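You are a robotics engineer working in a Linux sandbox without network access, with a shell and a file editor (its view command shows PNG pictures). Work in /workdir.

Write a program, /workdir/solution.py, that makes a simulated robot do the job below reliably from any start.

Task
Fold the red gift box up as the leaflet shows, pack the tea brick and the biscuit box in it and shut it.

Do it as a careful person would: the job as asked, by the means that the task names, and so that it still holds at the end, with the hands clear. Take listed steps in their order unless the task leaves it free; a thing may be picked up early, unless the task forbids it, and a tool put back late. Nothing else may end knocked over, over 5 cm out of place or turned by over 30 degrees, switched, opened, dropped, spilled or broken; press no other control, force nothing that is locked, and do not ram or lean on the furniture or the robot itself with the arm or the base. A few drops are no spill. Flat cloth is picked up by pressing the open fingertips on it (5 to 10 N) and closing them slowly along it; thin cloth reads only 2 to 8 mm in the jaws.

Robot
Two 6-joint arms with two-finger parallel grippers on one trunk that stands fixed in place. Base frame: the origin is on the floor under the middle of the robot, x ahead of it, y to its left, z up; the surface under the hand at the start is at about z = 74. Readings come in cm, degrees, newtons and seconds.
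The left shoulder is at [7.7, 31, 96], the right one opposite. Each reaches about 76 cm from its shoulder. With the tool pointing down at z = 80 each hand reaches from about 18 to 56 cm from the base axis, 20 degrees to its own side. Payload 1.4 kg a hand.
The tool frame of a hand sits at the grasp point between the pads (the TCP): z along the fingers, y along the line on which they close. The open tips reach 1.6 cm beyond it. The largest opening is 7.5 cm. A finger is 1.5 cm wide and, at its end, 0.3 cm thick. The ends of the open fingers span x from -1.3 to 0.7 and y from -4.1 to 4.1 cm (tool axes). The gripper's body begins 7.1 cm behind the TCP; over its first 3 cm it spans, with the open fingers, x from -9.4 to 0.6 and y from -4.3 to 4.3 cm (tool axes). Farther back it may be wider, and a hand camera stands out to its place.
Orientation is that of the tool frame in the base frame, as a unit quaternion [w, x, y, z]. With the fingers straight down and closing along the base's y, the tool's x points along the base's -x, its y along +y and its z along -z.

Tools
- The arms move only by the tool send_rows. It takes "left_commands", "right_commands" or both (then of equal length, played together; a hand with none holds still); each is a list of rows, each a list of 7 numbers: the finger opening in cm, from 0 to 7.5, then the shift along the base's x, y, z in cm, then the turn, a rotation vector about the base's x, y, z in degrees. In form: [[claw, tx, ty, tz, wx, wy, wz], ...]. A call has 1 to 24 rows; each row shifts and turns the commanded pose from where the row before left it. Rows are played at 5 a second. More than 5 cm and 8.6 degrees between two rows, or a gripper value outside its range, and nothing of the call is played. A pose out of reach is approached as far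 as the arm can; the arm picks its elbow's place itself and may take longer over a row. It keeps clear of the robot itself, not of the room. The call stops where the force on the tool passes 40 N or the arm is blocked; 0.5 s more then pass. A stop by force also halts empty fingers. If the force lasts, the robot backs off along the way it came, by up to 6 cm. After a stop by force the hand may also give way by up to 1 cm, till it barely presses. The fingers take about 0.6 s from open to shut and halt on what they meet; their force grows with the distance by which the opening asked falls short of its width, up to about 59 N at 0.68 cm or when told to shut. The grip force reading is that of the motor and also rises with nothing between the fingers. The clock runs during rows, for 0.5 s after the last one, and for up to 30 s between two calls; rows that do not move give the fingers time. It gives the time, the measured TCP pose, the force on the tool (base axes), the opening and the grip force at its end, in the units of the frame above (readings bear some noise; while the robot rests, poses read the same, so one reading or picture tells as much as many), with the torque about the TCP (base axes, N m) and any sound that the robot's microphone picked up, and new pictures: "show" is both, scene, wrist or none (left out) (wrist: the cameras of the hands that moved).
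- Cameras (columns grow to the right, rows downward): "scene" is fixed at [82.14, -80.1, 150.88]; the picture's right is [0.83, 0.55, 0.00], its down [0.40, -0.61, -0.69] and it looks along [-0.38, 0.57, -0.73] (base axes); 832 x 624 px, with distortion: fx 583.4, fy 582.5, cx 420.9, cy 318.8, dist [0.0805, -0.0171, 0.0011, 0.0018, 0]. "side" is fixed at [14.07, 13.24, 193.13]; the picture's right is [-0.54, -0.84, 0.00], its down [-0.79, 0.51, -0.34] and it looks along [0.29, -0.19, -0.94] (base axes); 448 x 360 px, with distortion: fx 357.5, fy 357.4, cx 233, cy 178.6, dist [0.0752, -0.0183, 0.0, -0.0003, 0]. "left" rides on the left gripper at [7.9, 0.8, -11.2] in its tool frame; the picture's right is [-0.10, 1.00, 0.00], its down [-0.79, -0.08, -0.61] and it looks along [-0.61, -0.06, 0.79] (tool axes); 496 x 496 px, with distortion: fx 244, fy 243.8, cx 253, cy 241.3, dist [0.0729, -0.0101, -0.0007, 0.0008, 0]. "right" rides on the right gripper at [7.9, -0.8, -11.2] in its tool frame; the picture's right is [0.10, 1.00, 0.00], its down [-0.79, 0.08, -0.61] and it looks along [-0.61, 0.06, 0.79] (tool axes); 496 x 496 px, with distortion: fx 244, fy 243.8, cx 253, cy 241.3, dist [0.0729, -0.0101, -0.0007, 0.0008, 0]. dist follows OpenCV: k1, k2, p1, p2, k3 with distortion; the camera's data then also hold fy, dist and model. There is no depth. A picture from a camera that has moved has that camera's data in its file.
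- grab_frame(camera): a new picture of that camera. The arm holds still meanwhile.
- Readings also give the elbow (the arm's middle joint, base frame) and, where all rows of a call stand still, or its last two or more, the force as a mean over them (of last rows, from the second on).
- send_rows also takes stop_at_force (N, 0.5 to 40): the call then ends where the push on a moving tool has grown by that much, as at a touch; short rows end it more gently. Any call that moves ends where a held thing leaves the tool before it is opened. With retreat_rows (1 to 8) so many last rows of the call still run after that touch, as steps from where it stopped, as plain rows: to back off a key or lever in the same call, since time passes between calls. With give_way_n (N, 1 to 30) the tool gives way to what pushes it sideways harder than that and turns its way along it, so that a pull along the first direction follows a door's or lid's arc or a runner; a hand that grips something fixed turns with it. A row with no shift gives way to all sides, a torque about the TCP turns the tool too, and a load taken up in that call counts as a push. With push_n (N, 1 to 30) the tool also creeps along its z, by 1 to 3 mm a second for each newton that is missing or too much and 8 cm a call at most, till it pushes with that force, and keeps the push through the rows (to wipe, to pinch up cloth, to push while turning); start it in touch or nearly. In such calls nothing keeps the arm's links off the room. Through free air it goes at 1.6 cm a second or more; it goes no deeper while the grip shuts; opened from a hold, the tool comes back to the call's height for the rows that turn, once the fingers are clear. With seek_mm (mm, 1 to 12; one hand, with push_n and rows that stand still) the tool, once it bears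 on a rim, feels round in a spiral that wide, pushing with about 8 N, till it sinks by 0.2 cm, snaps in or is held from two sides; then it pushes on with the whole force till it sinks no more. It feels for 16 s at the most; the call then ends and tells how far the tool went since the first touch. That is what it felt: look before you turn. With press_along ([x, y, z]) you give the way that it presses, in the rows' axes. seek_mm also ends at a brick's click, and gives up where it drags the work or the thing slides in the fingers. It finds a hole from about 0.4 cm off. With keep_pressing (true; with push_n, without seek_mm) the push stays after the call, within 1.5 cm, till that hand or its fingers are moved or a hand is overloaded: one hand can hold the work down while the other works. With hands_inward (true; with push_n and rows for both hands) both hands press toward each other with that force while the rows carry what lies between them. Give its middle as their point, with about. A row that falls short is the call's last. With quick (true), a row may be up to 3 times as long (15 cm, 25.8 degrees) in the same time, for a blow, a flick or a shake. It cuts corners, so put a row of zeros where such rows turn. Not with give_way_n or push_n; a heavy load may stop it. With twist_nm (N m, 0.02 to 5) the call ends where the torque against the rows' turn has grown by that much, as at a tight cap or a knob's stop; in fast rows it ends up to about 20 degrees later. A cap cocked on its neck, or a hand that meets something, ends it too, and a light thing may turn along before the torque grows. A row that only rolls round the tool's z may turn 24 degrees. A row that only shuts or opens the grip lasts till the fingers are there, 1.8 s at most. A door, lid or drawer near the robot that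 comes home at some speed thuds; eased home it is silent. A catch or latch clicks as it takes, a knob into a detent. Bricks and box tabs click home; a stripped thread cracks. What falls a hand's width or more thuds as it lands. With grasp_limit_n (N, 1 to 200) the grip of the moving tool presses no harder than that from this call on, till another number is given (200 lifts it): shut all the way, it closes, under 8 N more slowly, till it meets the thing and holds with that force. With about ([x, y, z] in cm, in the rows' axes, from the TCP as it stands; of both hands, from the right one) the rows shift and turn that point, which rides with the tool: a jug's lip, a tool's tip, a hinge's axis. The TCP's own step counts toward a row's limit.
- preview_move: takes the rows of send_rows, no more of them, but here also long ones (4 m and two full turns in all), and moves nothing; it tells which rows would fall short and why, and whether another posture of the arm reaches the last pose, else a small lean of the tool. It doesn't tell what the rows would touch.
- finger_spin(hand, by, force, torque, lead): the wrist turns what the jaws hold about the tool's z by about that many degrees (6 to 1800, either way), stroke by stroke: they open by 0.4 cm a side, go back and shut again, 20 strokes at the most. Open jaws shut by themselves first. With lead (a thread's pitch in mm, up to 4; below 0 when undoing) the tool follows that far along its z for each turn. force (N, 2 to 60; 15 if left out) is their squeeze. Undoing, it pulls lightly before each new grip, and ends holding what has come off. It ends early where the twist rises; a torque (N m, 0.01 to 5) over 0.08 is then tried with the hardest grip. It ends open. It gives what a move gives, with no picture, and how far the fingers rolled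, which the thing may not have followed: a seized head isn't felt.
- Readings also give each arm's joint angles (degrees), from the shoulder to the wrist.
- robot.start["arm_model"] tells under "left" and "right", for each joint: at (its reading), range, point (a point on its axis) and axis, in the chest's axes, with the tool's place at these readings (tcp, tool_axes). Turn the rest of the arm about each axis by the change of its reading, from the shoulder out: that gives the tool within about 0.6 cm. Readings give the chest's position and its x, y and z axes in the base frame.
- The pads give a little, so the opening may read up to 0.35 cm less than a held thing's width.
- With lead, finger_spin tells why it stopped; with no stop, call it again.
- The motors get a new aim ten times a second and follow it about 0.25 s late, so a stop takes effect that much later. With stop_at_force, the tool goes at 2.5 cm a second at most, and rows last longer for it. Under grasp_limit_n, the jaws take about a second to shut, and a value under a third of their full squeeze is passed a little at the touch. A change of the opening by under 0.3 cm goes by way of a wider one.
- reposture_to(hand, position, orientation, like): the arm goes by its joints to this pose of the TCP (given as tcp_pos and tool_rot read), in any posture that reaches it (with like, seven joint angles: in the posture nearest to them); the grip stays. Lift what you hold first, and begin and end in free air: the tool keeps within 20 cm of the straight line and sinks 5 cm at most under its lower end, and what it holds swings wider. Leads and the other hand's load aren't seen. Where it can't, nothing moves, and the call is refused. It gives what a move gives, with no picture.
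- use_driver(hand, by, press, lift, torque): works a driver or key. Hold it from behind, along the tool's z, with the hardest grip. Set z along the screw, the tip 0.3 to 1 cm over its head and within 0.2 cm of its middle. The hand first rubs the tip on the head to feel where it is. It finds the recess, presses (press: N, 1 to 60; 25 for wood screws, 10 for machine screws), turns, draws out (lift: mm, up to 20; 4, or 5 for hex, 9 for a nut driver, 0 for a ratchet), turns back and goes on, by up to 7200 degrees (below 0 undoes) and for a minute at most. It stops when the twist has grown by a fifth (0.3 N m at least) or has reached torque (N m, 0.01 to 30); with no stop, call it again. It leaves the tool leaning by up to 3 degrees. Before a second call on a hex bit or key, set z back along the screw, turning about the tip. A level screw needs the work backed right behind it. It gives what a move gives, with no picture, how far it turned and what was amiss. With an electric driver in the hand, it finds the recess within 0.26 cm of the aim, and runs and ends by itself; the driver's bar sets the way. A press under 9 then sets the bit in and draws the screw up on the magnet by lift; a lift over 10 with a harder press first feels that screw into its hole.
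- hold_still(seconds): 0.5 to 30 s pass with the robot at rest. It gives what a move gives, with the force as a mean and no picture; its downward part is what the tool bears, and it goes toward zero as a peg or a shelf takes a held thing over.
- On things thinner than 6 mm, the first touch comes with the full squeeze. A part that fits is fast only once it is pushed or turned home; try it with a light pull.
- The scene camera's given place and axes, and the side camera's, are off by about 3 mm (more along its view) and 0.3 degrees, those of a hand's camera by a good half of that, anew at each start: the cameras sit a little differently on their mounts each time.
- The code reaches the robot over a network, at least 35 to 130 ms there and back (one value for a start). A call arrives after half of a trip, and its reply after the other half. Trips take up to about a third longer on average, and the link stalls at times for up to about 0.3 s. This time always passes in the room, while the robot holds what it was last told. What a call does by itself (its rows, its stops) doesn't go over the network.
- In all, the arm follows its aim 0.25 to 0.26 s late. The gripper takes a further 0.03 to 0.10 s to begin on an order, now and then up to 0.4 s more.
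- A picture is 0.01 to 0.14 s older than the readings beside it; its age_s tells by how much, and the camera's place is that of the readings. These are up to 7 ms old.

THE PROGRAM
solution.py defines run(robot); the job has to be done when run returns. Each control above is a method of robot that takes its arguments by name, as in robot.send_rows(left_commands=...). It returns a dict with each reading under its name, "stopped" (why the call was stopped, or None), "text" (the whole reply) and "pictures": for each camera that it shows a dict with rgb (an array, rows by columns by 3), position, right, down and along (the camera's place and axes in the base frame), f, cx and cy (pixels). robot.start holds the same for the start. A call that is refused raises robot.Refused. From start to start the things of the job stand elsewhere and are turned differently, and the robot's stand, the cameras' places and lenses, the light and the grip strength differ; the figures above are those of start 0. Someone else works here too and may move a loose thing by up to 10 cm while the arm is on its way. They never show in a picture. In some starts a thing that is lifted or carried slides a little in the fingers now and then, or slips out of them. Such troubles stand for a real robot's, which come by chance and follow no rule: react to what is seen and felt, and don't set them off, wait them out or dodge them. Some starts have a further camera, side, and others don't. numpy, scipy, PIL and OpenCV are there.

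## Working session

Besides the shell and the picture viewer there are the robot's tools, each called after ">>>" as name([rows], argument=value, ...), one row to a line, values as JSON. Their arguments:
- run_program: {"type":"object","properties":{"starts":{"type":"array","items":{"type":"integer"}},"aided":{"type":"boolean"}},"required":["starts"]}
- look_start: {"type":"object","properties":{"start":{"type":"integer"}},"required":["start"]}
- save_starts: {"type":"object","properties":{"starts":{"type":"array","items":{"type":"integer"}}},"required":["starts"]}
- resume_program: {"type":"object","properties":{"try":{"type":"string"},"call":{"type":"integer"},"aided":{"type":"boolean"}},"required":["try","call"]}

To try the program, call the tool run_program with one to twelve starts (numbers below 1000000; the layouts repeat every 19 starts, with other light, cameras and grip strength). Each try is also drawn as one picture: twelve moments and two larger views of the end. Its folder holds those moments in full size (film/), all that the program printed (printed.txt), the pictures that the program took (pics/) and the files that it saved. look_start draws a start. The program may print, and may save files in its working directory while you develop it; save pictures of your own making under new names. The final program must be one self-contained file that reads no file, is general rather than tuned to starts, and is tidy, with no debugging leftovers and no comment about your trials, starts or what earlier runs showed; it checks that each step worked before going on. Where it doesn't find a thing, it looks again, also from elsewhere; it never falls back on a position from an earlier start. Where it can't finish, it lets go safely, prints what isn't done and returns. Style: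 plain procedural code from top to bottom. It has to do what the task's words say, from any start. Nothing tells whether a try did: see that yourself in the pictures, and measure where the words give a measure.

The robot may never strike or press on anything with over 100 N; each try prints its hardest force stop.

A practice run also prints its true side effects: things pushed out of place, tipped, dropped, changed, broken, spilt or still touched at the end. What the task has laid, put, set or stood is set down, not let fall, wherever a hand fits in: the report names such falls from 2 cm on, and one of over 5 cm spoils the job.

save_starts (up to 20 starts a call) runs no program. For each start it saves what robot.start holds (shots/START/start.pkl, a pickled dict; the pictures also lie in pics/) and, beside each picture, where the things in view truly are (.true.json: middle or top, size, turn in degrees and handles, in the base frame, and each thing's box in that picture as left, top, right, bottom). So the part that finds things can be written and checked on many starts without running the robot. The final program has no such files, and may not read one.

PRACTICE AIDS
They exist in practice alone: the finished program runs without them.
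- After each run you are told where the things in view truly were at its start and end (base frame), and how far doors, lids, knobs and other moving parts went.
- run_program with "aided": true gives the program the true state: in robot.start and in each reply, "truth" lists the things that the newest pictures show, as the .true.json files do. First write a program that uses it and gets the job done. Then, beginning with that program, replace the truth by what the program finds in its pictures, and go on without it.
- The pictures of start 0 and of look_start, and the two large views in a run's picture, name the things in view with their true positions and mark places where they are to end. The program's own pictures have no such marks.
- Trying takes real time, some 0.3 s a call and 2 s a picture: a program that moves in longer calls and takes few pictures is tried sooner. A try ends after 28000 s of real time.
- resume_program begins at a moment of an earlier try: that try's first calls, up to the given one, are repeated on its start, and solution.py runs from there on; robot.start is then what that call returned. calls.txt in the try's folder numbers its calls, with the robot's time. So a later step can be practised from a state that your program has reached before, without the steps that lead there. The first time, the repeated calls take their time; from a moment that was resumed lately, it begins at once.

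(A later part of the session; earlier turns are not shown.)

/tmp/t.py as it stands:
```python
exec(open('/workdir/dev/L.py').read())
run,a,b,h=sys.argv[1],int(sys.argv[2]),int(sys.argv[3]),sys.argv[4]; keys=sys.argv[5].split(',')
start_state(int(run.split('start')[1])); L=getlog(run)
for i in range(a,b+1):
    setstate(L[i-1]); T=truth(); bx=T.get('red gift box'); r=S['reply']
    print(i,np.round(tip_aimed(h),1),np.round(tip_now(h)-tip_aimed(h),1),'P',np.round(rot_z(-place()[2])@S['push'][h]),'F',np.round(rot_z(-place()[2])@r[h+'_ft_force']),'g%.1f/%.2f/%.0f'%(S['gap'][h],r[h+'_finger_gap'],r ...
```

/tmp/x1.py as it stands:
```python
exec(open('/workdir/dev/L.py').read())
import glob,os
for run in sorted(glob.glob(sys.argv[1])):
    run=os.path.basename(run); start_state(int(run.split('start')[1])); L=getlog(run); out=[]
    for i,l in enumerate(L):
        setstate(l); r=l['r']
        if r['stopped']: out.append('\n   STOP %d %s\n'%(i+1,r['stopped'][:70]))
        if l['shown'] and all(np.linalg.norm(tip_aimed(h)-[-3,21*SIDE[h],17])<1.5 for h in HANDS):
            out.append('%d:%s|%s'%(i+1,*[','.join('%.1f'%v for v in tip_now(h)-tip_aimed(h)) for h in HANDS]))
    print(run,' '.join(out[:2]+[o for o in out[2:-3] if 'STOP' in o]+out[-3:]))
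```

```bash
cd /workdir && cat dev/steps.py | sed -n 1,340p
```

```text
# ---------------------------------------------------------------- steps
WORK_PLACE = np.array([38.3, 11.0, 0.0])  # where both arms reach all round the box
PAD = (0.6, 0, 0)  # the corner of a fingertip that a forward lean sets on the table


def both(make):
    return {hand: make(hand) for hand in HANDS}


def other(hand):
    return HANDS[hand == "left"]


def set_place(value):
    S["x"][PLACE_AT:PLACE_AT + 3] = value


def guess(spread, **folds):
    for name, value in folds.items():
        expect(ANGLE_AT[name.replace("_", " ")], value, spread)


def stops(start, end, step):
    return np.linspace(start, end, int(abs(end - start) / step) + 2)[1:]


def turned_about(waypoint, point, turn, gap=None, force=NO_FORCE):
    """A waypoint carried round a point of the box frame."""
    frame = rot_z(place()[2])
    r, c = frame @ turn @ frame.T, to_base(point)
    return c + r @ (waypoint[0] - c), r @ waypoint[1], waypoint[2] if gap is None else gap, frame @ np.asarray(force, float)


def raised(hand, by, gap=None):
    pos, tool, old_gap, _ = aimed(hand)
    return pos + [0, 0, by], tool, old_gap if gap is None else gap, NO_FORCE


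def raised_to(hand, height):
    return raised(hand, max(0.0, height - tip_aimed(hand)[2]))


def raised_from(waypoint, by):
    return (waypoint[0] + [0, 0, by], *waypoint[1:])


def search_place(views):
    """Shift and turn the box till it covers the most red."""
    figures = range(PLACE_AT, PLACE_AT + 3)
    simplex = place() + np.vstack([np.zeros(3), np.diag([4.0, 4.0, 12.0])])
    set_place(minimize(lambda p: -cover(views, dict(zip(figures, p))), place(), method="Nelder-Mead",
                       options={"initial_simplex": simplex, "xatol": 0.3, "fatol": 5}).x)
    loosen_place(1.0, 3.0)


def look(*doubted):
    """Fit the box to the last pictures. A doubted panel may stand anywhere, not just where it is expected."""
    views = views_of(S["reply"])
    for name in doubted:
        index, expected = ANGLE_AT[name], angles()[name]
        covers = {angle: cover(views, {index: angle}) for angle in np.arange(expected, -10, -12)}
        best = max(covers, key=covers.get, default=expected)
        dev("doubt " + name, expected, *(c - covers[expected] for c in covers.values()))
        if best != expected and covers[best] > covers[expected] + 20:
            expect(index, best, 7)
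    before = S["x"].copy(), S["cov"].copy()
    share = fit_views(views)
    seen(share)
    if share < 0.4:
        nearby = S["x"], S["cov"]
        S["x"], S["cov"] = before
        search_place(views)
        farther = fit_views(views)
        seen(farther)
        if farther < share + 0.15:
            S["x"], S["cov"] = nearby
        if max(share, farther) < 0.15:
            raise Trouble("the box is not to be made out")


def edge_way(hand, x, crease, r, angle, force=(0, 0), out=0.0, z0=0.0, drag=NO_FORCE):
    """One fingertip at the end of a flap that stands at this angle; the force is inward and upward."""
    s = SIDE[hand]
    point = (x, s * (crease + r * np.cos(angle * RAD) + out), z0 + r * np.sin(angle * RAD))
    stretch = np.clip(np.linalg.norm(to_base(point)[:2] - (6, 30 * s)) - 48, 0, 15)
    follow = min(0.8 * angle, 3.05 * crease - 18)  # as far as the wrists stay apart
    tool = rot_x(s * follow) @ tool_axes(7 * s, 7 + 0.22 * angle + 2 * stretch, -9 * s)
    return way(point, tool, 3.4, int(s), np.array([0, -s * force[0], force[1]]) + drag, PAD)


def edge_tip(hand):
    return tip_now(hand, int(SIDE[hand]), PAD)


def over_ends(x, reach):
    return both(lambda h: edge_way(h, x, reach, 0, 0, out=1.2, z0=5))


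def land_at_ends(x, reach):
    """Set a fingertip of each hand on the table at opposite ends of the blank."""
    move(8, **both(lambda h: edge_way(h, x, reach, 0, 0, out=1.2, z0=1.0)))
    move(1.5, **both(lambda h: edge_way(h, x, reach, 0, 0, (0, -3), 1.2)))


def leave_ends(x, reach):
    move(8, **both(lambda h: edge_way(h, x, reach, 0, 0, out=2.5, z0=max(edge_tip(h)[2], 0.3))))
    move(12, 1, "both", **both(lambda h: raised(h, 8)))
    loosen_place(0.7, 2.5)


def pry(x, crease, r, lift, knee, angle, squeeze=9.0):
    """Squeeze the blank end to end and bend both flaps up by the friction on their ends."""
    def edge(hand, a, force):
        return edge_way(hand, x, crease, r, a, force, 0.0, z0[hand])

    def load(a):
        return squeeze, min(lift, 0.6 + a * lift / knee) / np.cos(a * RAD) - squeeze * np.tan(a * RAD)

    swing(**over_ends(x, crease + r))
    land_at_ends(x, crease + r)
    move(3, 1, **both(lambda h: [edge_way(h, x, crease, r, 0, (inward, -6)) for inward in (1, 2.5, 4, 5.5, 7, squeeze)]))
    z0 = both(lambda h: edge_tip(h)[2])
    asked, got = both(lambda h: 0.0), both(lambda h: 0.0)
    for _ in range(11):
        for h in HANDS:
            asked[h] += np.clip(0.9 * (angle + 3 - got[h]), 0, 8)
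        move(3, 1, **both(lambda h: edge(h, asked[h], load(got[h]))))
        got = both(lambda h: np.degrees(np.arcsin(np.clip((edge_tip(h)[2] - z0[h]) / r, 0, 1))))
        dev("pry", *got.values())
        slipped = edge_tip("left")[1] - edge_tip("right")[1] < sum(crease + r * np.cos(got[h] * RAD) for h in HANDS) - 3
        if slipped or min(got.values()) > angle - 2:
            break
    move(3, **both(lambda h: [edge(h, got[h] - 15, load(got[h] - 15)), edge(h, got[h] - 15, (0, 0))]))
    leave_ends(x, crease + r)


def press(hand, point, lean, force):
    """Hold the box down with shut fingertips."""
    swing(**{hand: way((*point, 8), lean)})
    move(8, **{hand: way((*point, 1.3), lean)})
    move(1.5, **{hand: way((*point, 0.5), lean, force=(0, 0, -3))})
    move(8, **{hand: way((*point, 0.5), lean, force=(0, 0, -force))})


def aside(hand, gap=0.0):
    return way((-3, 21 * SIDE[hand], 17), (-45 * SIDE[hand], 25, 0), gap)


def go_aside(*hands):
    """Take hands out of the way, and take pictures from there."""
    targets = {hand: aside(hand, S["gap"][hand]) for hand in hands}
    if S["adrift"].intersection(hands):
        swing(**targets)
        regain_aim(hands)
    swing(1, "both", **targets)


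def lift_off():
    move(14, **both(lambda h: [raised(h, 0), raised_to(h, 9.5)]))


def step_back(*doubted):
    """Lift both hands off, take them aside and see how the box stands."""
    lift_off()
    go_aside(*HANDS)
    loosen_place(0.5, 1.5)
    look(*doubted)


def let_go():
    """Stop pushing and open fingers that may hold card."""
    S["load"] = None
    move(10, 2, **both(lambda h: [raised(h, 0), raised(h, 0, max(S["gap"][h], 3.0))]))


def pinched(hand, what, least=0.09):
    dev("pinch " + what, S["reply"][hand + "_finger_gap"] * 100)
    if S["reply"][hand + "_finger_gap"] < least and "DRY" not in globals():
        raise Trouble("the fingers missed the " + what)


def fold(step, hand, name, least):
    """Work a panel till it stays at this angle at least."""
    for S["tries"] in range(3):
        mark(step.__name__ + " " + hand)
        before = angles()[name]
        try:
            step(hand)
        except Trouble as trouble:
            print("%s: %s" % (name, trouble))
            guess(8, **{name: max(before, min(angles()[name] / 2, least - 5))})
            let_go()
        step_back(name)
        if angles()[name] >= least:
            return
    raise Trouble("the %s does not stay folded" % name)


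def crease_back_ear(hand):
    """Fold a back ear flat onto the lying wall, so that it springs back to upright."""
    s, name = SIDE[hand], hand + " back ear"

    def behind(angle, force=0.0):
        along, normal = rot_x(s * angle) @ [0, s, 0], rot_x(s * angle) @ [0, 0, 1]
        lean = (10 * s, 0, -s * np.interp(angle, (90, 170), (35, 15)))
        return way([9, 9.5 * s, 0.15] + 4.2 * along - 0.45 * normal, lean, force=force * normal)

    press(other(hand), (9, -3 * s), (-30 * s, 3, 17 * s), 18)
    swing(**{hand: way((9, 18 * s, 5), (10 * s, 0, -35 * s))})
    move(8, **{hand: [way((9, y * s, 0.6), (10 * s, 0, -35 * s)) for y in (16.5, 14.2)]})
    guess(4, **{name: 172})
    move(10, **{hand: [behind(a, 2) for a in stops(15, 174, 15)]})
    wait(0.5)
    guess(6, **{name: 92})
    move(12, **{hand: [behind(a) for a in stops(174, 75, 20)]})


def grip_ear(hand, tilt, pitch, up=2.6):
    """Take a standing back ear between the pads; the wall stands at this tilt."""
    s, e = SIDE[hand], angles()[hand + " back ear"]

    def on_ear(back, gap):
        point = [5.9, 0, 0.15] + rot_y(-tilt) @ [up, s * (9.5 + 3.5 * np.cos(e * RAD)), 2.8]
        return way(point, (0, pitch, 0), gap, at=(0, 0, back))

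    if np.linalg.norm(on_ear(0, 4)[0] - aimed(hand)[0]) > 7:
        swing(**{hand: on_ear(6, 4)})
    move(10, **{hand: on_ear(0, 4)})
    move(10, 3, **{hand: on_ear(0, 0)})
    pinched(hand, "back ear")
    return aimed(hand)


def loosen_front(hand):
    """Keep the front wall on the table and tip the floor up by a back ear, which starts the front crease."""
    s, holder = SIDE[hand], other(hand)
    lean = (80 * s, 38, 6 * s)
    press(holder, (-8.3, -1 * s), lean, 15)
    grip = grip_ear(hand, 0, -8)

    def tipped(angle, force=0.0):
        return turned_about(grip, (-5.9, 0, 0.15), rot_y(-angle), force=rot_y(-angle - 15) @ [0, 0, force])

    move(8, 3, **{hand: [tipped(a, 2.5) for a in stops(0, 58, 10)]})
    dev("tipped")
    move(10, **{hand: [tipped(a, 0.5) for a in stops(58, 22, 10)]})
    guess(6, front=26)
    move(8, **{holder: [raised(holder, 0), way((-9, -3 * s, 7), lean)]})
    move(8, **{hand: [tipped(a) for a in stops(22, 0, 10)]})
    move(10, 2, **{hand: raised(hand, 0, 4)})


def crease_front_wall(hand, depth=152):
    """Fold the front wall down over the floor with the nearer of the open fingers."""
    s, start = SIDE[hand], angles()["front"]
    low = max(11, start - 18)

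    def behind(angle, force=0.0, inward=0.0, out=0.0):
        along, normal = rot_y(angle) @ [-1, 0, 0], rot_y(angle) @ [0, 0, 1]
        point = [-5.9, 4.5 * s, 0.15] + (np.interp(angle, (30, 90), (5.45, 5.0)) + out) * along - 0.4 * normal
        lean = (-90 * s, 30, s * np.interp(angle, (50, 110), (25, 10)))
        return way(point, lean, 7.5, -int(s), force * normal - inward * along)

    press(other(hand), (2.6, -4.5 * s), (20 * s, 14, 25 * s), 22)
    swing(**{hand: raised_from(behind(low, out=1.6), 7)})
    move(8, **{hand: behind(low, out=1.6)})
    extra = NO_FORCE
    for angle in (low, low + 9, *stops(low + 9, depth, 16), depth):
        guess(5, front=max(angle, start))
        force = np.interp(angle, (low, low + 20, 130, 150), (1, 4, 4, 9))
        extra = nudge(hand, behind(angle, force, np.interp(angle, (50, 80), (3, 0))), extra)
    wait(12)
    guess(6, front=0.57 * depth)
    move(10, **{hand: [behind(a, np.interp(a, (90, depth), (0, 3))) for a in stops(depth, 75, 20)]})
    guess(5, left_front_ear=-13, right_front_ear=-13)


def crease_front_ear(hand, depth=152):
    """Pinch a front ear from above and twist it round toward its standing wall."""
    s, name = SIDE[hand], hand + " front ear"

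    def held(angle, gap, z=3.3, lead=0.0):
        point = [-5.9, 9.5 * s, z] + rot_z(-s * angle) @ [0, 4.0 * s, 0]
        return way(point, (s * (90 - angle - lead), 0, 0), gap)

    press(other(hand), (0, -13 * s), (10 * s, 5, 15 * s), 15)
    start = (-12, -32, 15)[S["tries"]]
    swing(**{hand: held(start, 6.5, 10, 20 - start)})
    move(10, **{hand: held(start, 6.5, 3.3, 20 - start)})
    move(8, 2, **{hand: held(20, 0)})
    pinched(hand, name)
    guess(4, **{name: depth})
    move(8, **{hand: [held(a, 0) for a in stops(20, depth, 12)]})
    pinched(hand, name)
    wait(15)
    guess(6, **{name: 0.58 * depth})
    move(10, **{hand: [held(a, 0) for a in stops(depth, 0.58 * depth, 12)]})
    move(10, 1, **{hand: raised(hand, 0, 3)})
    guess(3, front=angles()["front"])


def guess_side(hand, spread, outer, fold):
    guess(spread, **{hand + " outer": outer, hand + " top": fold / 2, hand + " inner": fold / 2})


def on_flap(hand, outer, fold, roll, gap=0.0, force=0.0, r=4.6):
    """The inner fingertip behind the inner wall of a side flap that is bent by these angles."""
    s = SIDE[hand]
    point = np.array([-0.4 - max(roll, 0) * (0.03 + 0.004 * gap), 9.83 * s, 0.15])
    for length, angle in ((6.49, outer), (0.69, outer + fold / 2), (r, outer + fold)):
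        point += rot_x(s * angle) @ [0, s * length, 0]
    normal = rot_x(s * (outer + fold)) @ [0, 0, 1]
    return way(point - 0.4 * normal, (0, 30, -s * roll), gap, -int(s), force * normal)


def raise_side(hand, gap):
    """Get under a side flap, stand it up and start its fold. A push low on the inner wall breaks the lower crease first."""
    s = SIDE[hand]
    swing(**{hand: way((-1.4, 26 * s, 5), (0, 30, -35 * s))})
    move(8, **{hand: [way((-1.4, y * s, 0.8), (0, 30, -35 * s)) for y in (25, 22.6)]})
    guess_side(hand, 5, 90, 20)
    move(10, **{hand: [on_flap(hand, a, 20, 35, force=1.0, r=np.interp(a, (50, 90), (4.6, 2.3))) for a in stops(4, 90, 15)]})
    move(8, 1, **{hand: on_flap(hand, 90, 22, 30, gap, 1.5, 2.3)})
    move(4, 1, **{hand: [on_flap(hand, 90, fold, 30, gap, force, 2.3) for fold, force in ((30, 4), (42, 6.5), (55, 6.5))]})
    trace(hand)


def bend_side(hand):
    """Bend a side flap so far that it stays half rolled, and will pass inside the lid's wing."""
    press(other(hand), (-0.5, -4 * SIDE[hand]), (0, 12, 12 * SIDE[hand]), 24)
    raise_side(hand, 0.0)
    guess_side(hand, 5, 90, 65)
    move(8, **{hand: on_flap(hand, 90, 66, 28, force=3.5, r=3.5)})
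    trace(hand)
    wait(3)
    guess_side(hand, 8, 50, 38)
    move(10, **{hand: [on_flap(hand, 80, 55, 28), on_flap(hand, 60, 40, 30), on_flap(hand, 42, 30, 30)]})
```

```bash
cd /workdir && cat dev/steps.py | sed -n 341,668p
```

```text
def crank_back_wall(hand, start, end, pitch):
    """Turn the back wall up by one of its ears."""
    grip = grip_ear(hand, start, pitch, 3.4)

    def cranked(angle, force):
        return turned_about(grip, (5.9, 0, 0.15), rot_y(start - angle), force=rot_y(-angle - 37) @ [-0.5 * angle / 10, 0, force])

    for angle in stops(start, end, 20):
        guess(4, back=angle)
        move(10, **{hand: cranked(angle, 2)})
        trace(hand)
    return cranked


def crease_back_wall(hand):
    """Turn the back wall upright in two grips; let go, it stays more than half way up."""
    s = SIDE[hand]
    press(other(hand), (-0.3, -5.2 * s), (0, 27, 9 * s), 15)
    for start, end, pitch, rest in ((0, 56, -6, 25), (25, 92, -16, 46))[int(angles()["back"] > 14):]:
        cranked = crank_back_wall(hand, start, end, pitch)
        wait(3 if start == 0 else 8)
        guess(4, back=rest)
        move(10, **{hand: [cranked(a, 0) for a in stops(end, rest, 10)]})
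        move(10, 1, **{hand: raised(hand, 0, 4)})
        dev("free")


def on_side_wall(hand, z, gap, force=0.0, y=9.5):
    return way((-0.4, y * SIDE[hand], z), (0, 30, 0), gap, force=(0, 0, -force))


def start_roll(hand):
    """Get a side flap between the open fingers, with its outer wall upright and its inner wall level."""
    a = angles()
    outer, bend = a[hand + " outer"], a[hand + " top"] + a[hand + " inner"]
    if outer < 20 and bend < 50:
        raise_side(hand, 7.5)
        path = [on_flap(hand, 90, 72, 27, 7.5, 3.5, 3.6), on_flap(hand, 90, 90, 25, 7.5, 2)]
    elif bend < 70:
        path = [on_flap(hand, outer - 12, bend - 10, 25, 7.5), on_flap(hand, 90, 40, 25, 7.5, 1),
                on_flap(hand, 90, 70, 25, 7.5, 2), on_flap(hand, 90, 90, 25, 7.5, 2)]
    else:
        path = [straddle(hand, outer, bend - 12, 35, spare=2.5), straddle(hand, outer, bend, 35),
                straddle(hand, (outer + 90) / 2, bend, 28), straddle(hand, 90, bend, 18)]
    if np.linalg.norm(path[0][0] - aimed(hand)[0]) > 6:
        swing(**{hand: raised_from(path[0], 4)})
    guess_side(hand, 4, 90, 90)
    move(8, **{hand: path})
    return max(bend, 90)


def clamp_side(hand):
    """Shut the fingers till the inner wall stands upright. Its tabs rub on the floor, so ease off where it sticks."""
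    move(4, 1, **{hand: on_side_wall(hand, 1.4, 1.9, 2)})
    for squeeze in (0.8, 0.6, 0.4, 0.0, 0.0, 0.0):
        move(4, 2, **{hand: on_side_wall(hand, 1.4, squeeze, 2 if squeeze > 0.7 else -3)})
        trace(hand)
        width = S["reply"][hand + "_finger_gap"]
        if width < 1.1:
            return
        move(4, 1, **{hand: on_side_wall(hand, 1.4, width + 0.3)})
    raise Trouble("the %s inner wall sticks" % hand)


def roll_side(hand):
    """Straddle a side flap and shut the fingers on it, which turns its inner wall down."""
    bend = start_roll(hand)
    guess_side(hand, 4, 90, 145)
    move(6, **{hand: [straddle(hand, 90, a, roll) for a, roll in ((98, 18), (110, 10), (125, 4), (142, 0)) if a > bend]})
    trace(hand)
    wait(7)
    guess_side(hand, 2, 90, 180)
    move(6, **{hand: [straddle(hand, 90, 150, -1, 5.3), straddle(hand, 90, 160, -1, 5.6)]})
    trace(hand)


def seat_tabs(hand):
    """Work a rolled wall between the fingers, then press on the inner edge of its top, till its tabs click."""
    clamp_side(hand)
    for cycle, (z, drag) in enumerate(((1.4, 3), (1.4, 3), (2.0, 6), (2.0, 6))):
        if cycle > 1:
            move(4, **{hand: on_side_wall(hand, z, 1.3)})
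        move(4, 2, **{hand: [on_side_wall(hand, z, 0.8, force) for force in (3, 13)]})
        trace(hand)
        follow_fingers(hand, 1)
        move(4, 1, **{hand: [on_side_wall(hand, z, gap, drag) for gap in (0.8, 1.3)]})
        trace(hand)
        if S["clicks"]:
            break
    move(10, **{hand: [on_side_wall(hand, 1.7, 3.0), on_side_wall(hand, 8.3, 3.0)]})
    for y in (9.25, 9.0, 9.5):
        move(10, **{hand: on_side_wall(hand, 8.0, 0.0, y=y)})
        for force in (4, 14):
            move(2, 1, **{hand: on_side_wall(hand, 7.1, 0.0, force, y)})
            trace(hand)
        move(10, **{hand: on_side_wall(hand, 8.5, 0.0, y=y)})
        if S["clicks"] or "DRY" in globals():
            return
    raise Trouble("the %s wall's tabs did not click" % hand)


def see_side(hand):
    """Find out how a side flap stands after a failed roll. Tells whether it is rolled in."""
    flap = [ANGLE_AT[hand + part] for part in (" outer", " top", " inner")]
    guess_side(hand, 6, 90, 180)
    step_back("back")
    views = views_of(S["reply"])
    outer, bend = max(((outer, bend) for outer in (3, 30, 45, 57, 70, 90) for bend in (15, 35, 75, 95, 115, 180)),
                      key=lambda pair: cover(views, dict(zip(flap, (pair[0], pair[1] / 2, pair[1] / 2)))))
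    guess_side(hand, 6, outer, bend)
    look()
    return (outer, bend) == (90, 180)


def set_side(hand, hold, held):
    """Roll a side wall in, while the other hand holds the box; a wall that springs open is rolled again."""
    S["clicks"], rolled = 0, False
    for attempt in range(3):
        mark("roll " + hand)
        try:
            if attempt or not held:
                hold(other(hand))
            if rolled:
                astride_side_wall(hand)
            else:
                roll_side(hand)
            return seat_tabs(hand)
        except Trouble as trouble:
            print("%s side wall: %s" % (hand, trouble))
            move(10, 2, **{hand: [raised(hand, 0), raised(hand, 0, 7.0)]})
            move(10, **{hand: raised_to(hand, 10)})
            release(other(hand))
            rolled = see_side(hand)
    raise Trouble("the %s side wall does not stay rolled in" % hand)


def hold_back_wall(hand):
    """Keep the back wall upright by its ear."""
    start = angles()["back"]
    cranked = crank_back_wall(hand, start, 89, start - 42)
    move(8, 1, "both", **{hand: cranked(89, 2)})
    loosen_place(0.7, 2.0)
    look("back")
    if angles()["back"] < 70:
        raise Trouble("the back wall has not come up")


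def release(hand):
    """Let go of the back wall's ear or of a side wall, and rise clear of it."""
    loose(hand, 4.0)
    move(10, **{hand: way((-1, 9.5 * SIDE[hand], 10), (0, 40, 0), 4.0)})


def astride_side_wall(hand):
    if tip_aimed(hand)[2] > 9:
        swing(**{hand: on_side_wall(hand, 9.5, 3.0)})
    move(10, **{hand: [on_side_wall(hand, 8.5, 3.0), on_side_wall(hand, 3.0, 3.0)]})


def hold_side_wall(hand):
    astride_side_wall(hand)
    move(10, 3, **{hand: on_side_wall(hand, 3.0, 0.0)})
    move(10, **{hand: on_side_wall(hand, 3.0, 0.0, 14)})


def loose(hand, gap=4.5):
    """Stop pushing, and open the fingers where they are."""
    move(10, 1, **{hand: [raised(hand, 0), raised(hand, 0, gap)]})


def straddle(hand, outer, fold, roll, r=4.6, spare=0.0):
    """The inner fingertip on the inner wall, and the outer finger against the outer wall."""
    s = SIDE[hand]
    pos, tool = on_flap(hand, outer, fold, roll, r=r)[:2]
    tip = to_box(pos + tool @ TIP)
    across, up = 9.95 - s * tip[1], 6.6 - tip[2]
    if roll > 0:
        gap = (across * np.sin(outer * RAD) + tip[2] * np.cos(outer * RAD)) / np.sin((outer + roll) * RAD)
    else:
        gap = across * np.cos(roll * RAD) - up * np.sin(roll * RAD)
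    force = (0, -s * np.interp(fold, (90, 110, 150, 180), (1, 2, 1, 0)), np.interp(fold, (90, 150, 180), (-2, -2.5, -2)))
    return way(tip, (0, 30, -s * roll), min(gap + spare, 7.5), -int(s), NO_FORCE if spare else force)


def on_lid(point, tilt):
    """A point given along the lid, across it and off its inner face; the lid leans forward by the tilt."""
    return [5.9, 0, 0.15] + rot_y(-angles()["back"]) @ [6.51, 0, 0] + rot_y(-90 - tilt) @ np.asarray(point, float)


def lid_tilt():
    return angles()["back"] + angles()["lid"] - 90


def hold_front_wall(hand):
    """Pinch the front wall, draw the box back to the work place if it has strayed, and hold it down."""
    def at(z, gap, force=0.0):
        return way((-6.05, 5.5 * SIDE[hand], z), (-90 * SIDE[hand], 48, 0), gap, force=(0, 0, -force))

    swing(**{hand: at(10, 3)})
    move(10, **{hand: at(3.6, 3)})
    move(10, 3, **{hand: at(3.6, 0)})
    pinched(hand, "front wall")
    strayed = not at_work_place(0.9, 2.5)
    if strayed:
        set_place(WORK_PLACE)
        move(3, 1, **{hand: at(3.6, 0)})
    move(10, 1, "both" if strayed else "none", **{hand: at(3.6, 0, 14)})
    follow_fingers(hand, 0)
    if strayed:
        loosen_place(0.5, 1.5)
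        look()


def crease_wing(hand):
    """Twist a wing square, then pinch it flat against the lid, so that it springs back to square and no farther."""
    s, name, tilt = SIDE[hand], hand + " wing", lid_tilt()
    tool = rot_y(-tilt) @ tool_axes(-90 * s, 61, 0)

    def held(angle, gap, r=3.0):
        point = on_lid([6.3, 8.7 * s, 0] + rot_x(s * angle) @ [0, r * s, 0], tilt)
        return way(point, rot_y(-tilt) @ tool_axes(s * (angle - 90), 48, 0), gap)

    def behind(angle, force=0.0, r=3.7):
        along, normal = rot_x(s * angle) @ [0, s, 0], rot_x(s * angle) @ [0, 0, 1]
        point = [6.3, 8.7 * s, 0] + r * along - 0.45 * normal
        gap = point[2] + np.interp(angle, (100, 125, 150), (3.5, 1.0, 0.4))
        return way(on_lid(point, tilt), tool, min(gap, 7.5), -int(s), (0, normal[1] * force, 0))

    def pinch(gap):
        return way(on_lid((6.3, 5.6 * s, max(gap / 2 - 0.4, 0.2)), tilt), tool, gap)

    hold_front_wall(other(hand))
    swing(**{hand: raised_from(held(4, 7.0, 7.0), 2)})
    move(10, **{hand: held(2, 7.0)})
    move(10, 2, **{hand: held(5, 0)})
    pinched(hand, name)
    guess(4, **{name: 105})
    move(10, **{hand: [held(a, 0) for a in stops(5, 105, 12)]})
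    guess(4, **{name: 52})
    move(12, **{hand: [held(a, 0) for a in stops(105, 52, 15)]})
    move(12, **{hand: [held(52, 3), held(52, 3, 7.0), behind(25, r=7.0), behind(35)]})
    guess(4, **{name: 172})
    move(8, **{hand: [behind(a, min((a - 45) / 16, 4.5)) for a in stops(50, 155, 18)]})
    trace(hand)
    move(6, 2, **{hand: pinch(0.0)})
    trace(hand)
    pinched(hand, name, 0.35)
    wait(2)
    guess(4, **{name: 99})
    move(8, **{hand: [pinch(1.2)] + [behind(a, r=3.3) for a in (150, 125, 100, 70)] + [behind(50, r=7.0)]})
    trace(hand)
    loose(other(hand))
    guess(1.5, back=85, lid=0)


def crease_tuck(hand, depth=100):
    """Pinch the tuck flap and turn it forward. It has to stay springy, as it holds the lid shut."""
    s, start = SIDE[hand], lid_tilt()

    def held(angle, gap, back=0.0):
        tilt = start - angle / 10
        point = on_lid([11.44, 3 * s, 0] + rot_y(-angle) @ [2.6, 0, 0], tilt)
        return way(point, rot_y(-tilt - angle) @ tool_axes(-90 * s, 50, 0), gap, at=(0, 0, back))

    hold_front_wall(other(hand))
    swing(**{hand: held(0, 7, 7)})
    move(10, **{hand: held(0, 7)})
    move(10, 3, **{hand: held(0, 0)})
    pinched(hand, "tuck flap")
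    guess(4, tuck=depth)
    for angle in stops(0, depth, 35):
        move(8, **{hand: [held(a, 0) for a in (angle - 20, angle - 10, angle)]})
    trace(hand)
    guess(6, tuck=0.52 * depth)
    move(10, **{hand: [held(a, 0) for a in stops(depth, 0.52 * depth, 12)]})
    move(10, 1, **{hand: held(0.52 * depth, 4)})
    move(10, **{hand: held(0.52 * depth, 4, 7)})
    loose(other(hand))
    guess(4, lid=angles()["lid"])


def roof(hand, tilt, tuck, force, r=3.6):
    """One fingertip on the tuck flap, pushing toward the lid's hinge, and the other on the lid."""
    s, lean = SIDE[hand], np.interp(tilt, (22, 60), (0, 33))
    tip, hinge = on_lid([11.44, -s, 0] + rot_y(-tuck) @ [r, 0, -0.15], tilt), on_lid((0, -s, -0.15), tilt)
    inward, normal = (hinge - tip) / np.linalg.norm(hinge - tip), rot_y(-90 - tilt)[:, 2]
    gap = (hinge - tip) @ normal / (rot_y(-lean)[:, 0] @ normal) + np.interp(tuck, (85, 100), (1.5, 0))
    push = force * inward + min(force / 2.5, 2.4) * rot_y(90) @ inward
    return way(tip, rot_y(-lean) @ tool_axes(-90 * s, 25, 0), min(gap, 7.5), -int(s), push, PAD)


def on_top_of_lid(hand, tilt, lean, force, gap=6.0):
    s = SIDE[hand]
    return way(on_lid((8.6, -s, -0.15), tilt), rot_y(-lean) @ tool_axes(-90 * s, 25, 0), gap, int(s),
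               force * rot_y(-90 - tilt)[:, 2], PAD)


def behind_box(hand, out, force=0.0, aside=0.0):
    """Both open fingers against the back wall."""
    s = SIDE[hand]
    return way((7.1 + out, (2.6 + aside) * s, 5.4 + aside / 2), (0, -8, -36 * s), 7.5, -int(s), (-force, 0, 0))


def shut_lid(hand):
    """Fold the tuck flap in with one finger while the other brings the lid down; the other hand backs the box."""
    stop, start, tuck = other(hand), lid_tilt(), angles()["tuck"]
    swing(**{stop: behind_box(stop, 2, aside=10), hand: raised_from(roof(hand, start, tuck - 14, 0, 4.6), 3)})
    move(8, **{stop: [behind_box(stop, 2), behind_box(stop, 0)], hand: roof(hand, start, tuck - 14, 0, 4.6)})
    move(8, **{hand: [roof(hand, min(start + 5, 45), 75, 2, 4.1), roof(hand, min(start + 10, 45), 92, 3.5)]})
    trace(hand)
    for tilt, tuck, force in ((14, 101, 4.5), (28, 106, 5.5), (42, 111, 6.5), (52, 113, 7), (61, 113, 7), (70, 112, 6)):
        if tilt < start + 10:
            continue
        guess(4, lid=tilt + 90 - angles()["back"], tuck=tuck)
        push = roof(hand, tilt, tuck, force)
        move(6, **{hand: push, stop: behind_box(stop, 0, max((rot_z(-place()[2]) @ push[3])[0] - 2, 0))})
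        trace(hand)
    move(4, **{hand: on_top_of_lid(hand, 77, 17, 4.5, 4.4), stop: behind_box(stop, 0.7)})
    trace(hand)
    move(6, **{hand: on_top_of_lid(hand, 82, -3, 4.5)})
    trace(hand)
    guess(3, lid=180 - angles()["back"], tuck=90)
    move(3, **{hand: on_top_of_lid(hand, 90, -8, 7)})
    trace(hand)
    S["shut"] = tip_now(hand, SIDE[hand], PAD)[2] < tip_aimed(hand, SIDE[hand], PAD)[2] + 0.4
    wait(20)
    move(8, **{stop: [behind_box(stop, 2), behind_box(stop, 2, aside=10)], hand: on_top_of_lid(hand, 72, -8, 0)})
    trace(hand)
```

```bash
cd /workdir && python3 /tmp/x1.py 'runs/070_start10[457]' | cut -c1-400; echo; python3 /tmp/t.py 070_start104 264 274 left B,Ro,Rt,Ri; python3 /tmp/t.py 070_start104 264 274 right B,Ro,Rt,Ri; echo; python3 /tmp/t.py 070_start105 124 132 right F; echo;  python3 /tmp/t.py 070_start107 174 183 left B,LBe,F
```

```text
070_start104 144:0.1,-0.1,-0.3|-0.0,0.1,-0.0 155:0.0,0.0,-0.1|-0.2,-0.1,-0.1 
   STOP 269 stopped in row 3 (left hand): the force on the tool passed its limit a
 
   STOP 310 stopped in row 3 (left hand): the held thing left the tool; the comman
 383:0.0,0.1,0.0|0.1,0.0,0.2 401:-0.0,0.2,0.1|0.1,-0.1,-0.0 417:-0.1,-0.1,-0.0|0.1,0.1,0.1
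070_start105 99:-0.0,-0.0,0.1|-0.1,-0.0,-0.0 110:0.0,-0.1,0.0|-0.1,-0.1,-0.1 
   STOP 131 stopped in row 2 (right hand): the force on the tool passed its limit 
 
   STOP 236 stopped in row 3 (right hand): the held thing left the tool; the comma
 327:-0.0,0.0,0.1|0.1,-0.0,0.1 345:0.1,0.0,0.3|-0.0,-0.1,0.0 361:0.1,0.0,0.2|0.0,-0.1,-0.1
070_start107 88:-0.1,0.1,-0.1|-0.1,-0.3,-0.1 99:-0.1,0.1,-0.1|-0.1,-0.3,-0.2 
   STOP 180 stopped in row 3 (left hand): the force on the tool passed its limit a
 
   STOP 253 stopped in row 3 (left hand): the held thing left the tool; the comman
 318:0.1,0.1,0.1|-0.0,-0.1,-0.1 335:0.2,0.0,0.2|-0.1,-0.0,-0.1 351:0.2,0.1,0.1|-0.0,0.0,-0.4

264 [3.2 9.4 3.8] [ 0.2  0.1 -0.5] P [ 1. -0. -5.] F [1. 1. 5.] g0.0/0.22/56 B=90 Ri=37 Ro=90 Rt=61 (37.3, 9.5, 74.1, -4.0, 0)
265 [3.2 9.4 3.8] [ 0.2  0.2 -0.5] P [ 1. -0. -5.] F [1. 1. 5.] g0.0/0.22/56 B=90 Ri=38 Ro=90 Rt=99 (37.3, 9.7, 74.1, -4.0, 0)
266 [3.2 9.4 3.8] [ 0.2  0.3 -0.5] P [ 1. -0. -5.] F [0. 1. 4.] g0.0/0.22/56 B=90 Ri=36 Ro=90 Rt=99 (37.3, 9.7, 74.1, -4.0, 0)
267 [3.2 9.4 3.8] [ 0.2  0.4 -0.5] P [ 1. -0. -5.] F [-0.  2.  6.] g0.0/0.22/56 B=90 Ri=54 Ro=90 Rt=99 (37.3, 9.8, 74.1, -4.0, 0)
268 [3.2 9.4 3.8] [ 0.2  0.4 -0.5] P [ 1. -0. -5.] F [1. 1. 5.] g0.0/0.22/56 B=90 Ri=80 Ro=89 Rt=86 (37.4, 9.9, 74.1, -4.0, 0)
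269 [3.6 9.8 3.5] [0. 0. 0.] P [0. 0. 0.] F [-0.  1.  0.] g0.0/0.22/55 B=88 Ri=108 Ro=90 Rt=72 (37.4, 9.9, 74.2, -4.0, 0)
270 [3.6 9.8 3.5] [0. 0. 0.] P [0. 0. 0.] F [ 0. -0.  0.] g0.0/0.22/56 B=88 Ri=99 Ro=90 Rt=80 (37.4, 9.9, 74.2, -4.0, 0)
271 [3.6 9.8 3.5] [ 0. -0.  0.] P [0. 0. 0.] F [ 0.  1. -0.] g0.0/0.22/56 B=88 Ri=99 Ro=90 Rt=80 (37.4, 9.9, 74.2, -4.0, 0)
272 [3.6 9.8 3.5] [-0.1 -0.  -0. ] P [0. 0. 0.] F [ 0. -1. -1.] g4.0/4.01/0 B=83 Ri=99 Ro=90 Rt=80 (37.4, 9.9, 74.1, -4.0, 0)
273 [-1.   9.6 10. ] [-0.1 -0.1 -0. ] P [0. 0. 0.] F [ 0.  2. -3.] g4.0/4.01/0 Ri=99 Ro=90 Rt=80 (37.4, 9.9, 74.1, -4.0, 0)
274 [-1.   9.6 10. ] [-0.  -0.1  0.1] P [0. 0. 0.] F [ 0.  1. -2.] g4.0/4.01/0 Ri=99 Ro=90 Rt=80 (37.4, 9.9, 74.1, -4.0, 0)
264 [-0.9 -8.3  6.2] [-0.1 -0.7 -0.7] P [-0.  0. -2.] F [ 0. -3.  3.] g7.5/7.47/0 B=90 Ri=37 Ro=90 Rt=61 (37.3, 9.5, 74.1, -4.0, 0)
265 [-0.4 -8.   3.5] [0.1 0.  0.3] P [-0.  1. -2.] F [-3. -5.  4.] g3.9/3.70/2 B=90 Ri=38 Ro=90 Rt=99 (37.3, 9.7, 74.1, -4.0, 0)
266 [-0.4 -8.   3.5] [0.1 0.2 0.3] P [-0.  1. -2.] F [-0. -3.  4.] g3.9/3.96/3 B=90 Ri=36 Ro=90 Rt=99 (37.3, 9.7, 74.1, -4.0, 0)
267 [-0.6 -8.3  1.7] [0.5 0.3 0.6] P [-0.  1. -2.] F [-0.  1.  4.] g3.2/3.20/1 B=90 Ri=54 Ro=90 Rt=99 (37.3, 9.8, 74.1, -4.0, 0)
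268 [-0.4 -9.5  1.4] [0.4 0.9 0.8] P [ 0.  0. -2.] F [-1.  2.  5.] g1.9/2.02/11 B=90 Ri=80 Ro=89 Rt=86 (37.4, 9.9, 74.1, -4.0, 0)
269 [-0.  -9.1  2.3] [ 0. -0.  0.] P [0. 0. 0.] F [-1.  0. -1.] g0.8/0.88/36 B=88 Ri=108 Ro=90 Rt=72 (37.4, 9.9, 74.2, -4.0, 0)
270 [-0.  -9.1  2.3] [-0.  0.  0.] P [0. 0. 0.] F [ 1.  1. -0.] g7.0/6.96/0 B=88 Ri=99 Ro=90 Rt=80 (37.4, 9.9, 74.2, -4.0, 0)
271 [-0.1 -9.  10. ] [-0.1 -0.3  0. ] P [0. 0. 0.] F [-0.  1. -2.] g7.0/6.96/0 B=88 Ri=99 Ro=90 Rt=80 (37.4, 9.9, 74.2, -4.0, 0)
272 [-0.1 -9.  10. ] [-0.1 -0.3  0. ] P [0. 0. 0.] F [ 0. -0. -2.] g7.0/6.96/0 B=83 Ri=99 Ro=90 Rt=80 (37.4, 9.9, 74.1, -4.0, 0)
273 [-0.1 -9.  10. ] [-0.1 -0.3  0. ] P [0. 0. 0.] F [ 0. -0. -1.] g7.0/6.96/0 Ri=99 Ro=90 Rt=80 (37.4, 9.9, 74.1, -4.0, 0)
274 [-0.1 -9.  10. ] [-0.  -0.2  0.1] P [0. 0. 0.] F [-1.  0. -1.] g7.0/6.96/0 Ri=99 Ro=90 Rt=80 (37.4, 9.9, 74.1, -4.0, 0)

124 [ -3.4 -20.7  17. ] [-0.2 -0.  -0.1] P [0. 0. 0.] F [ 1.  1. -0.] g0.0/0.00/38 F=23 (39.2, 10.1, 74.2, -1.0, 0)
125 [ 2.8 -4.7  8. ] [0.2 0.1 0.2] P [0. 0. 0.] F [-5. -3.  0.] g0.0/0.00/38 F=23 (39.2, 10.1, 74.2, -1.0, 0)
126 [ 2.6 -4.5  1.3] [-0.3 -0.1 -0. ] P [0. 0. 0.] F [-3. -2.  2.] g0.0/0.00/39 F=23 (39.2, 10.1, 74.2, -1.0, 0)
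127 [ 2.6 -4.5  0.5] [-0.6 -0.3 -0.2] P [ 0.  0. -3.] F [ 2. -1.  6.] g0.0/0.00/38 F=23 (39.2, 10.1, 74.1, -1.0, 0)
128 [ 2.6 -4.5  0.5] [-0.9 -0.6 -0.9] P [  0.   0. -22.] F [ 0. -2. 25.] g0.0/0.00/39 F=23 (39.2, 10.1, 74.1, -1.0, 0)
129 [ 2.6 -4.5  0.5] [-0.9 -0.6 -0.9] P [  0.   0. -22.] F [ 0. -2. 25.] g0.0/0.00/38 F=23 (39.2, 10.1, 74.1, -1.0, 0)
130 [ 2.6 -4.5  0.5] [-0.9 -0.6 -0.9] P [  0.   0. -22.] F [-0. -2. 25.] g0.0/0.00/39 F=23 (39.2, 10.1, 74.1, -1.0, 0)
131 [ 1.7 -4.5  0.5] [-0. -0.  0.] P [0. 0. 0.] F [-1. -1.  1.] g0.0/0.00/0 F=25 (39.2, 10.1, 74.1, -1.0, 0)
132 [ 1.7 -4.5  0.5] [-0.1  0.7  0.6] P [0. 0. 0.] F [0. 1. 3.] g3.0/2.98/0 F=25 (39.3, 9.9, 74.1, -1.0, 0)

174 [7.7 9.1 4.1] [-0.3  0.4 -0.6] P [0. 0. 0.] F [-0. -0. -1.] g4.0/4.01/0 B=24 F=86 LBe=90 (38.0, 10.2, 74.1, 0.0, 0)
175 [7.8 9.3 4.1] [-0.3  0.1 -0.1] P [0. 0. 0.] F [-7.  1.  1.] g4.0/4.01/0 B=24 F=86 LBe=90 (38.0, 10.2, 74.1, 0.0, 0)
176 [7.8 9.3 4.1] [0.  0.5 0. ] P [0. 0. 0.] F [3. 1. 2.] g0.0/0.20/53 B=24 F=86 LBe=90 (38.1, 10.2, 74.1, -1.0, 0)
177 [6.6 9.5 4.5] [-0.1  0.4  0.3] P [-2. -0. -2.] F [6. 0. 5.] g0.0/0.20/53 B=40 F=86 LBe=89 (38.1, 10.2, 74.1, -1.0, 0)
178 [5.3 9.3 4.5] [-0.2  0.5  0.6] P [-2.  0. -3.] F [3. 1. 9.] g0.0/0.18/53 B=57 F=86 LBe=89 (38.1, 10.2, 74.1, -1.0, 0)
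179 [4.  9.3 4.1] [-0.4  0.5  0.7] P [-0.  0. -4.] F [-4.  1. 14.] g0.0/0.18/53 B=74 F=86 LBe=89 (38.1, 10.2, 74.1, -1.0, 0)
180 [3.5 9.7 4.8] [-0. -0. -0.] P [0. 0. 0.] F [-0.  0.  1.] g0.0/0.18/53 B=83 F=86 LBe=90 (38.3, 10.3, 74.2, -2.0, 0)
181 [3.4 9.7 4.8] [-0.2 -0.  -0.2] P [0. 0. 0.] F [-2.  0.  0.] g3.0/2.98/0 B=29 F=86 LBe=90 (38.2, 9.6, 74.1, -1.0, 0)
182 [3.4 9.7 9.5] [-0.1  0.  -0.1] P [0. 0. 0.] F [-0.  0. -2.] g3.0/2.98/0 B=29 F=84 LBe=90 (38.1, 9.3, 74.2, -1.0, 0)
183 [-3.  20.9 17. ] [-0.2 -0.1 -0.1] P [0. 0. 0.] F [ 0. -1. -1.] g3.0/2.98/0 F=84 LBe=90 (38.1, 9.3, 74.2, -1.0, 0)
```

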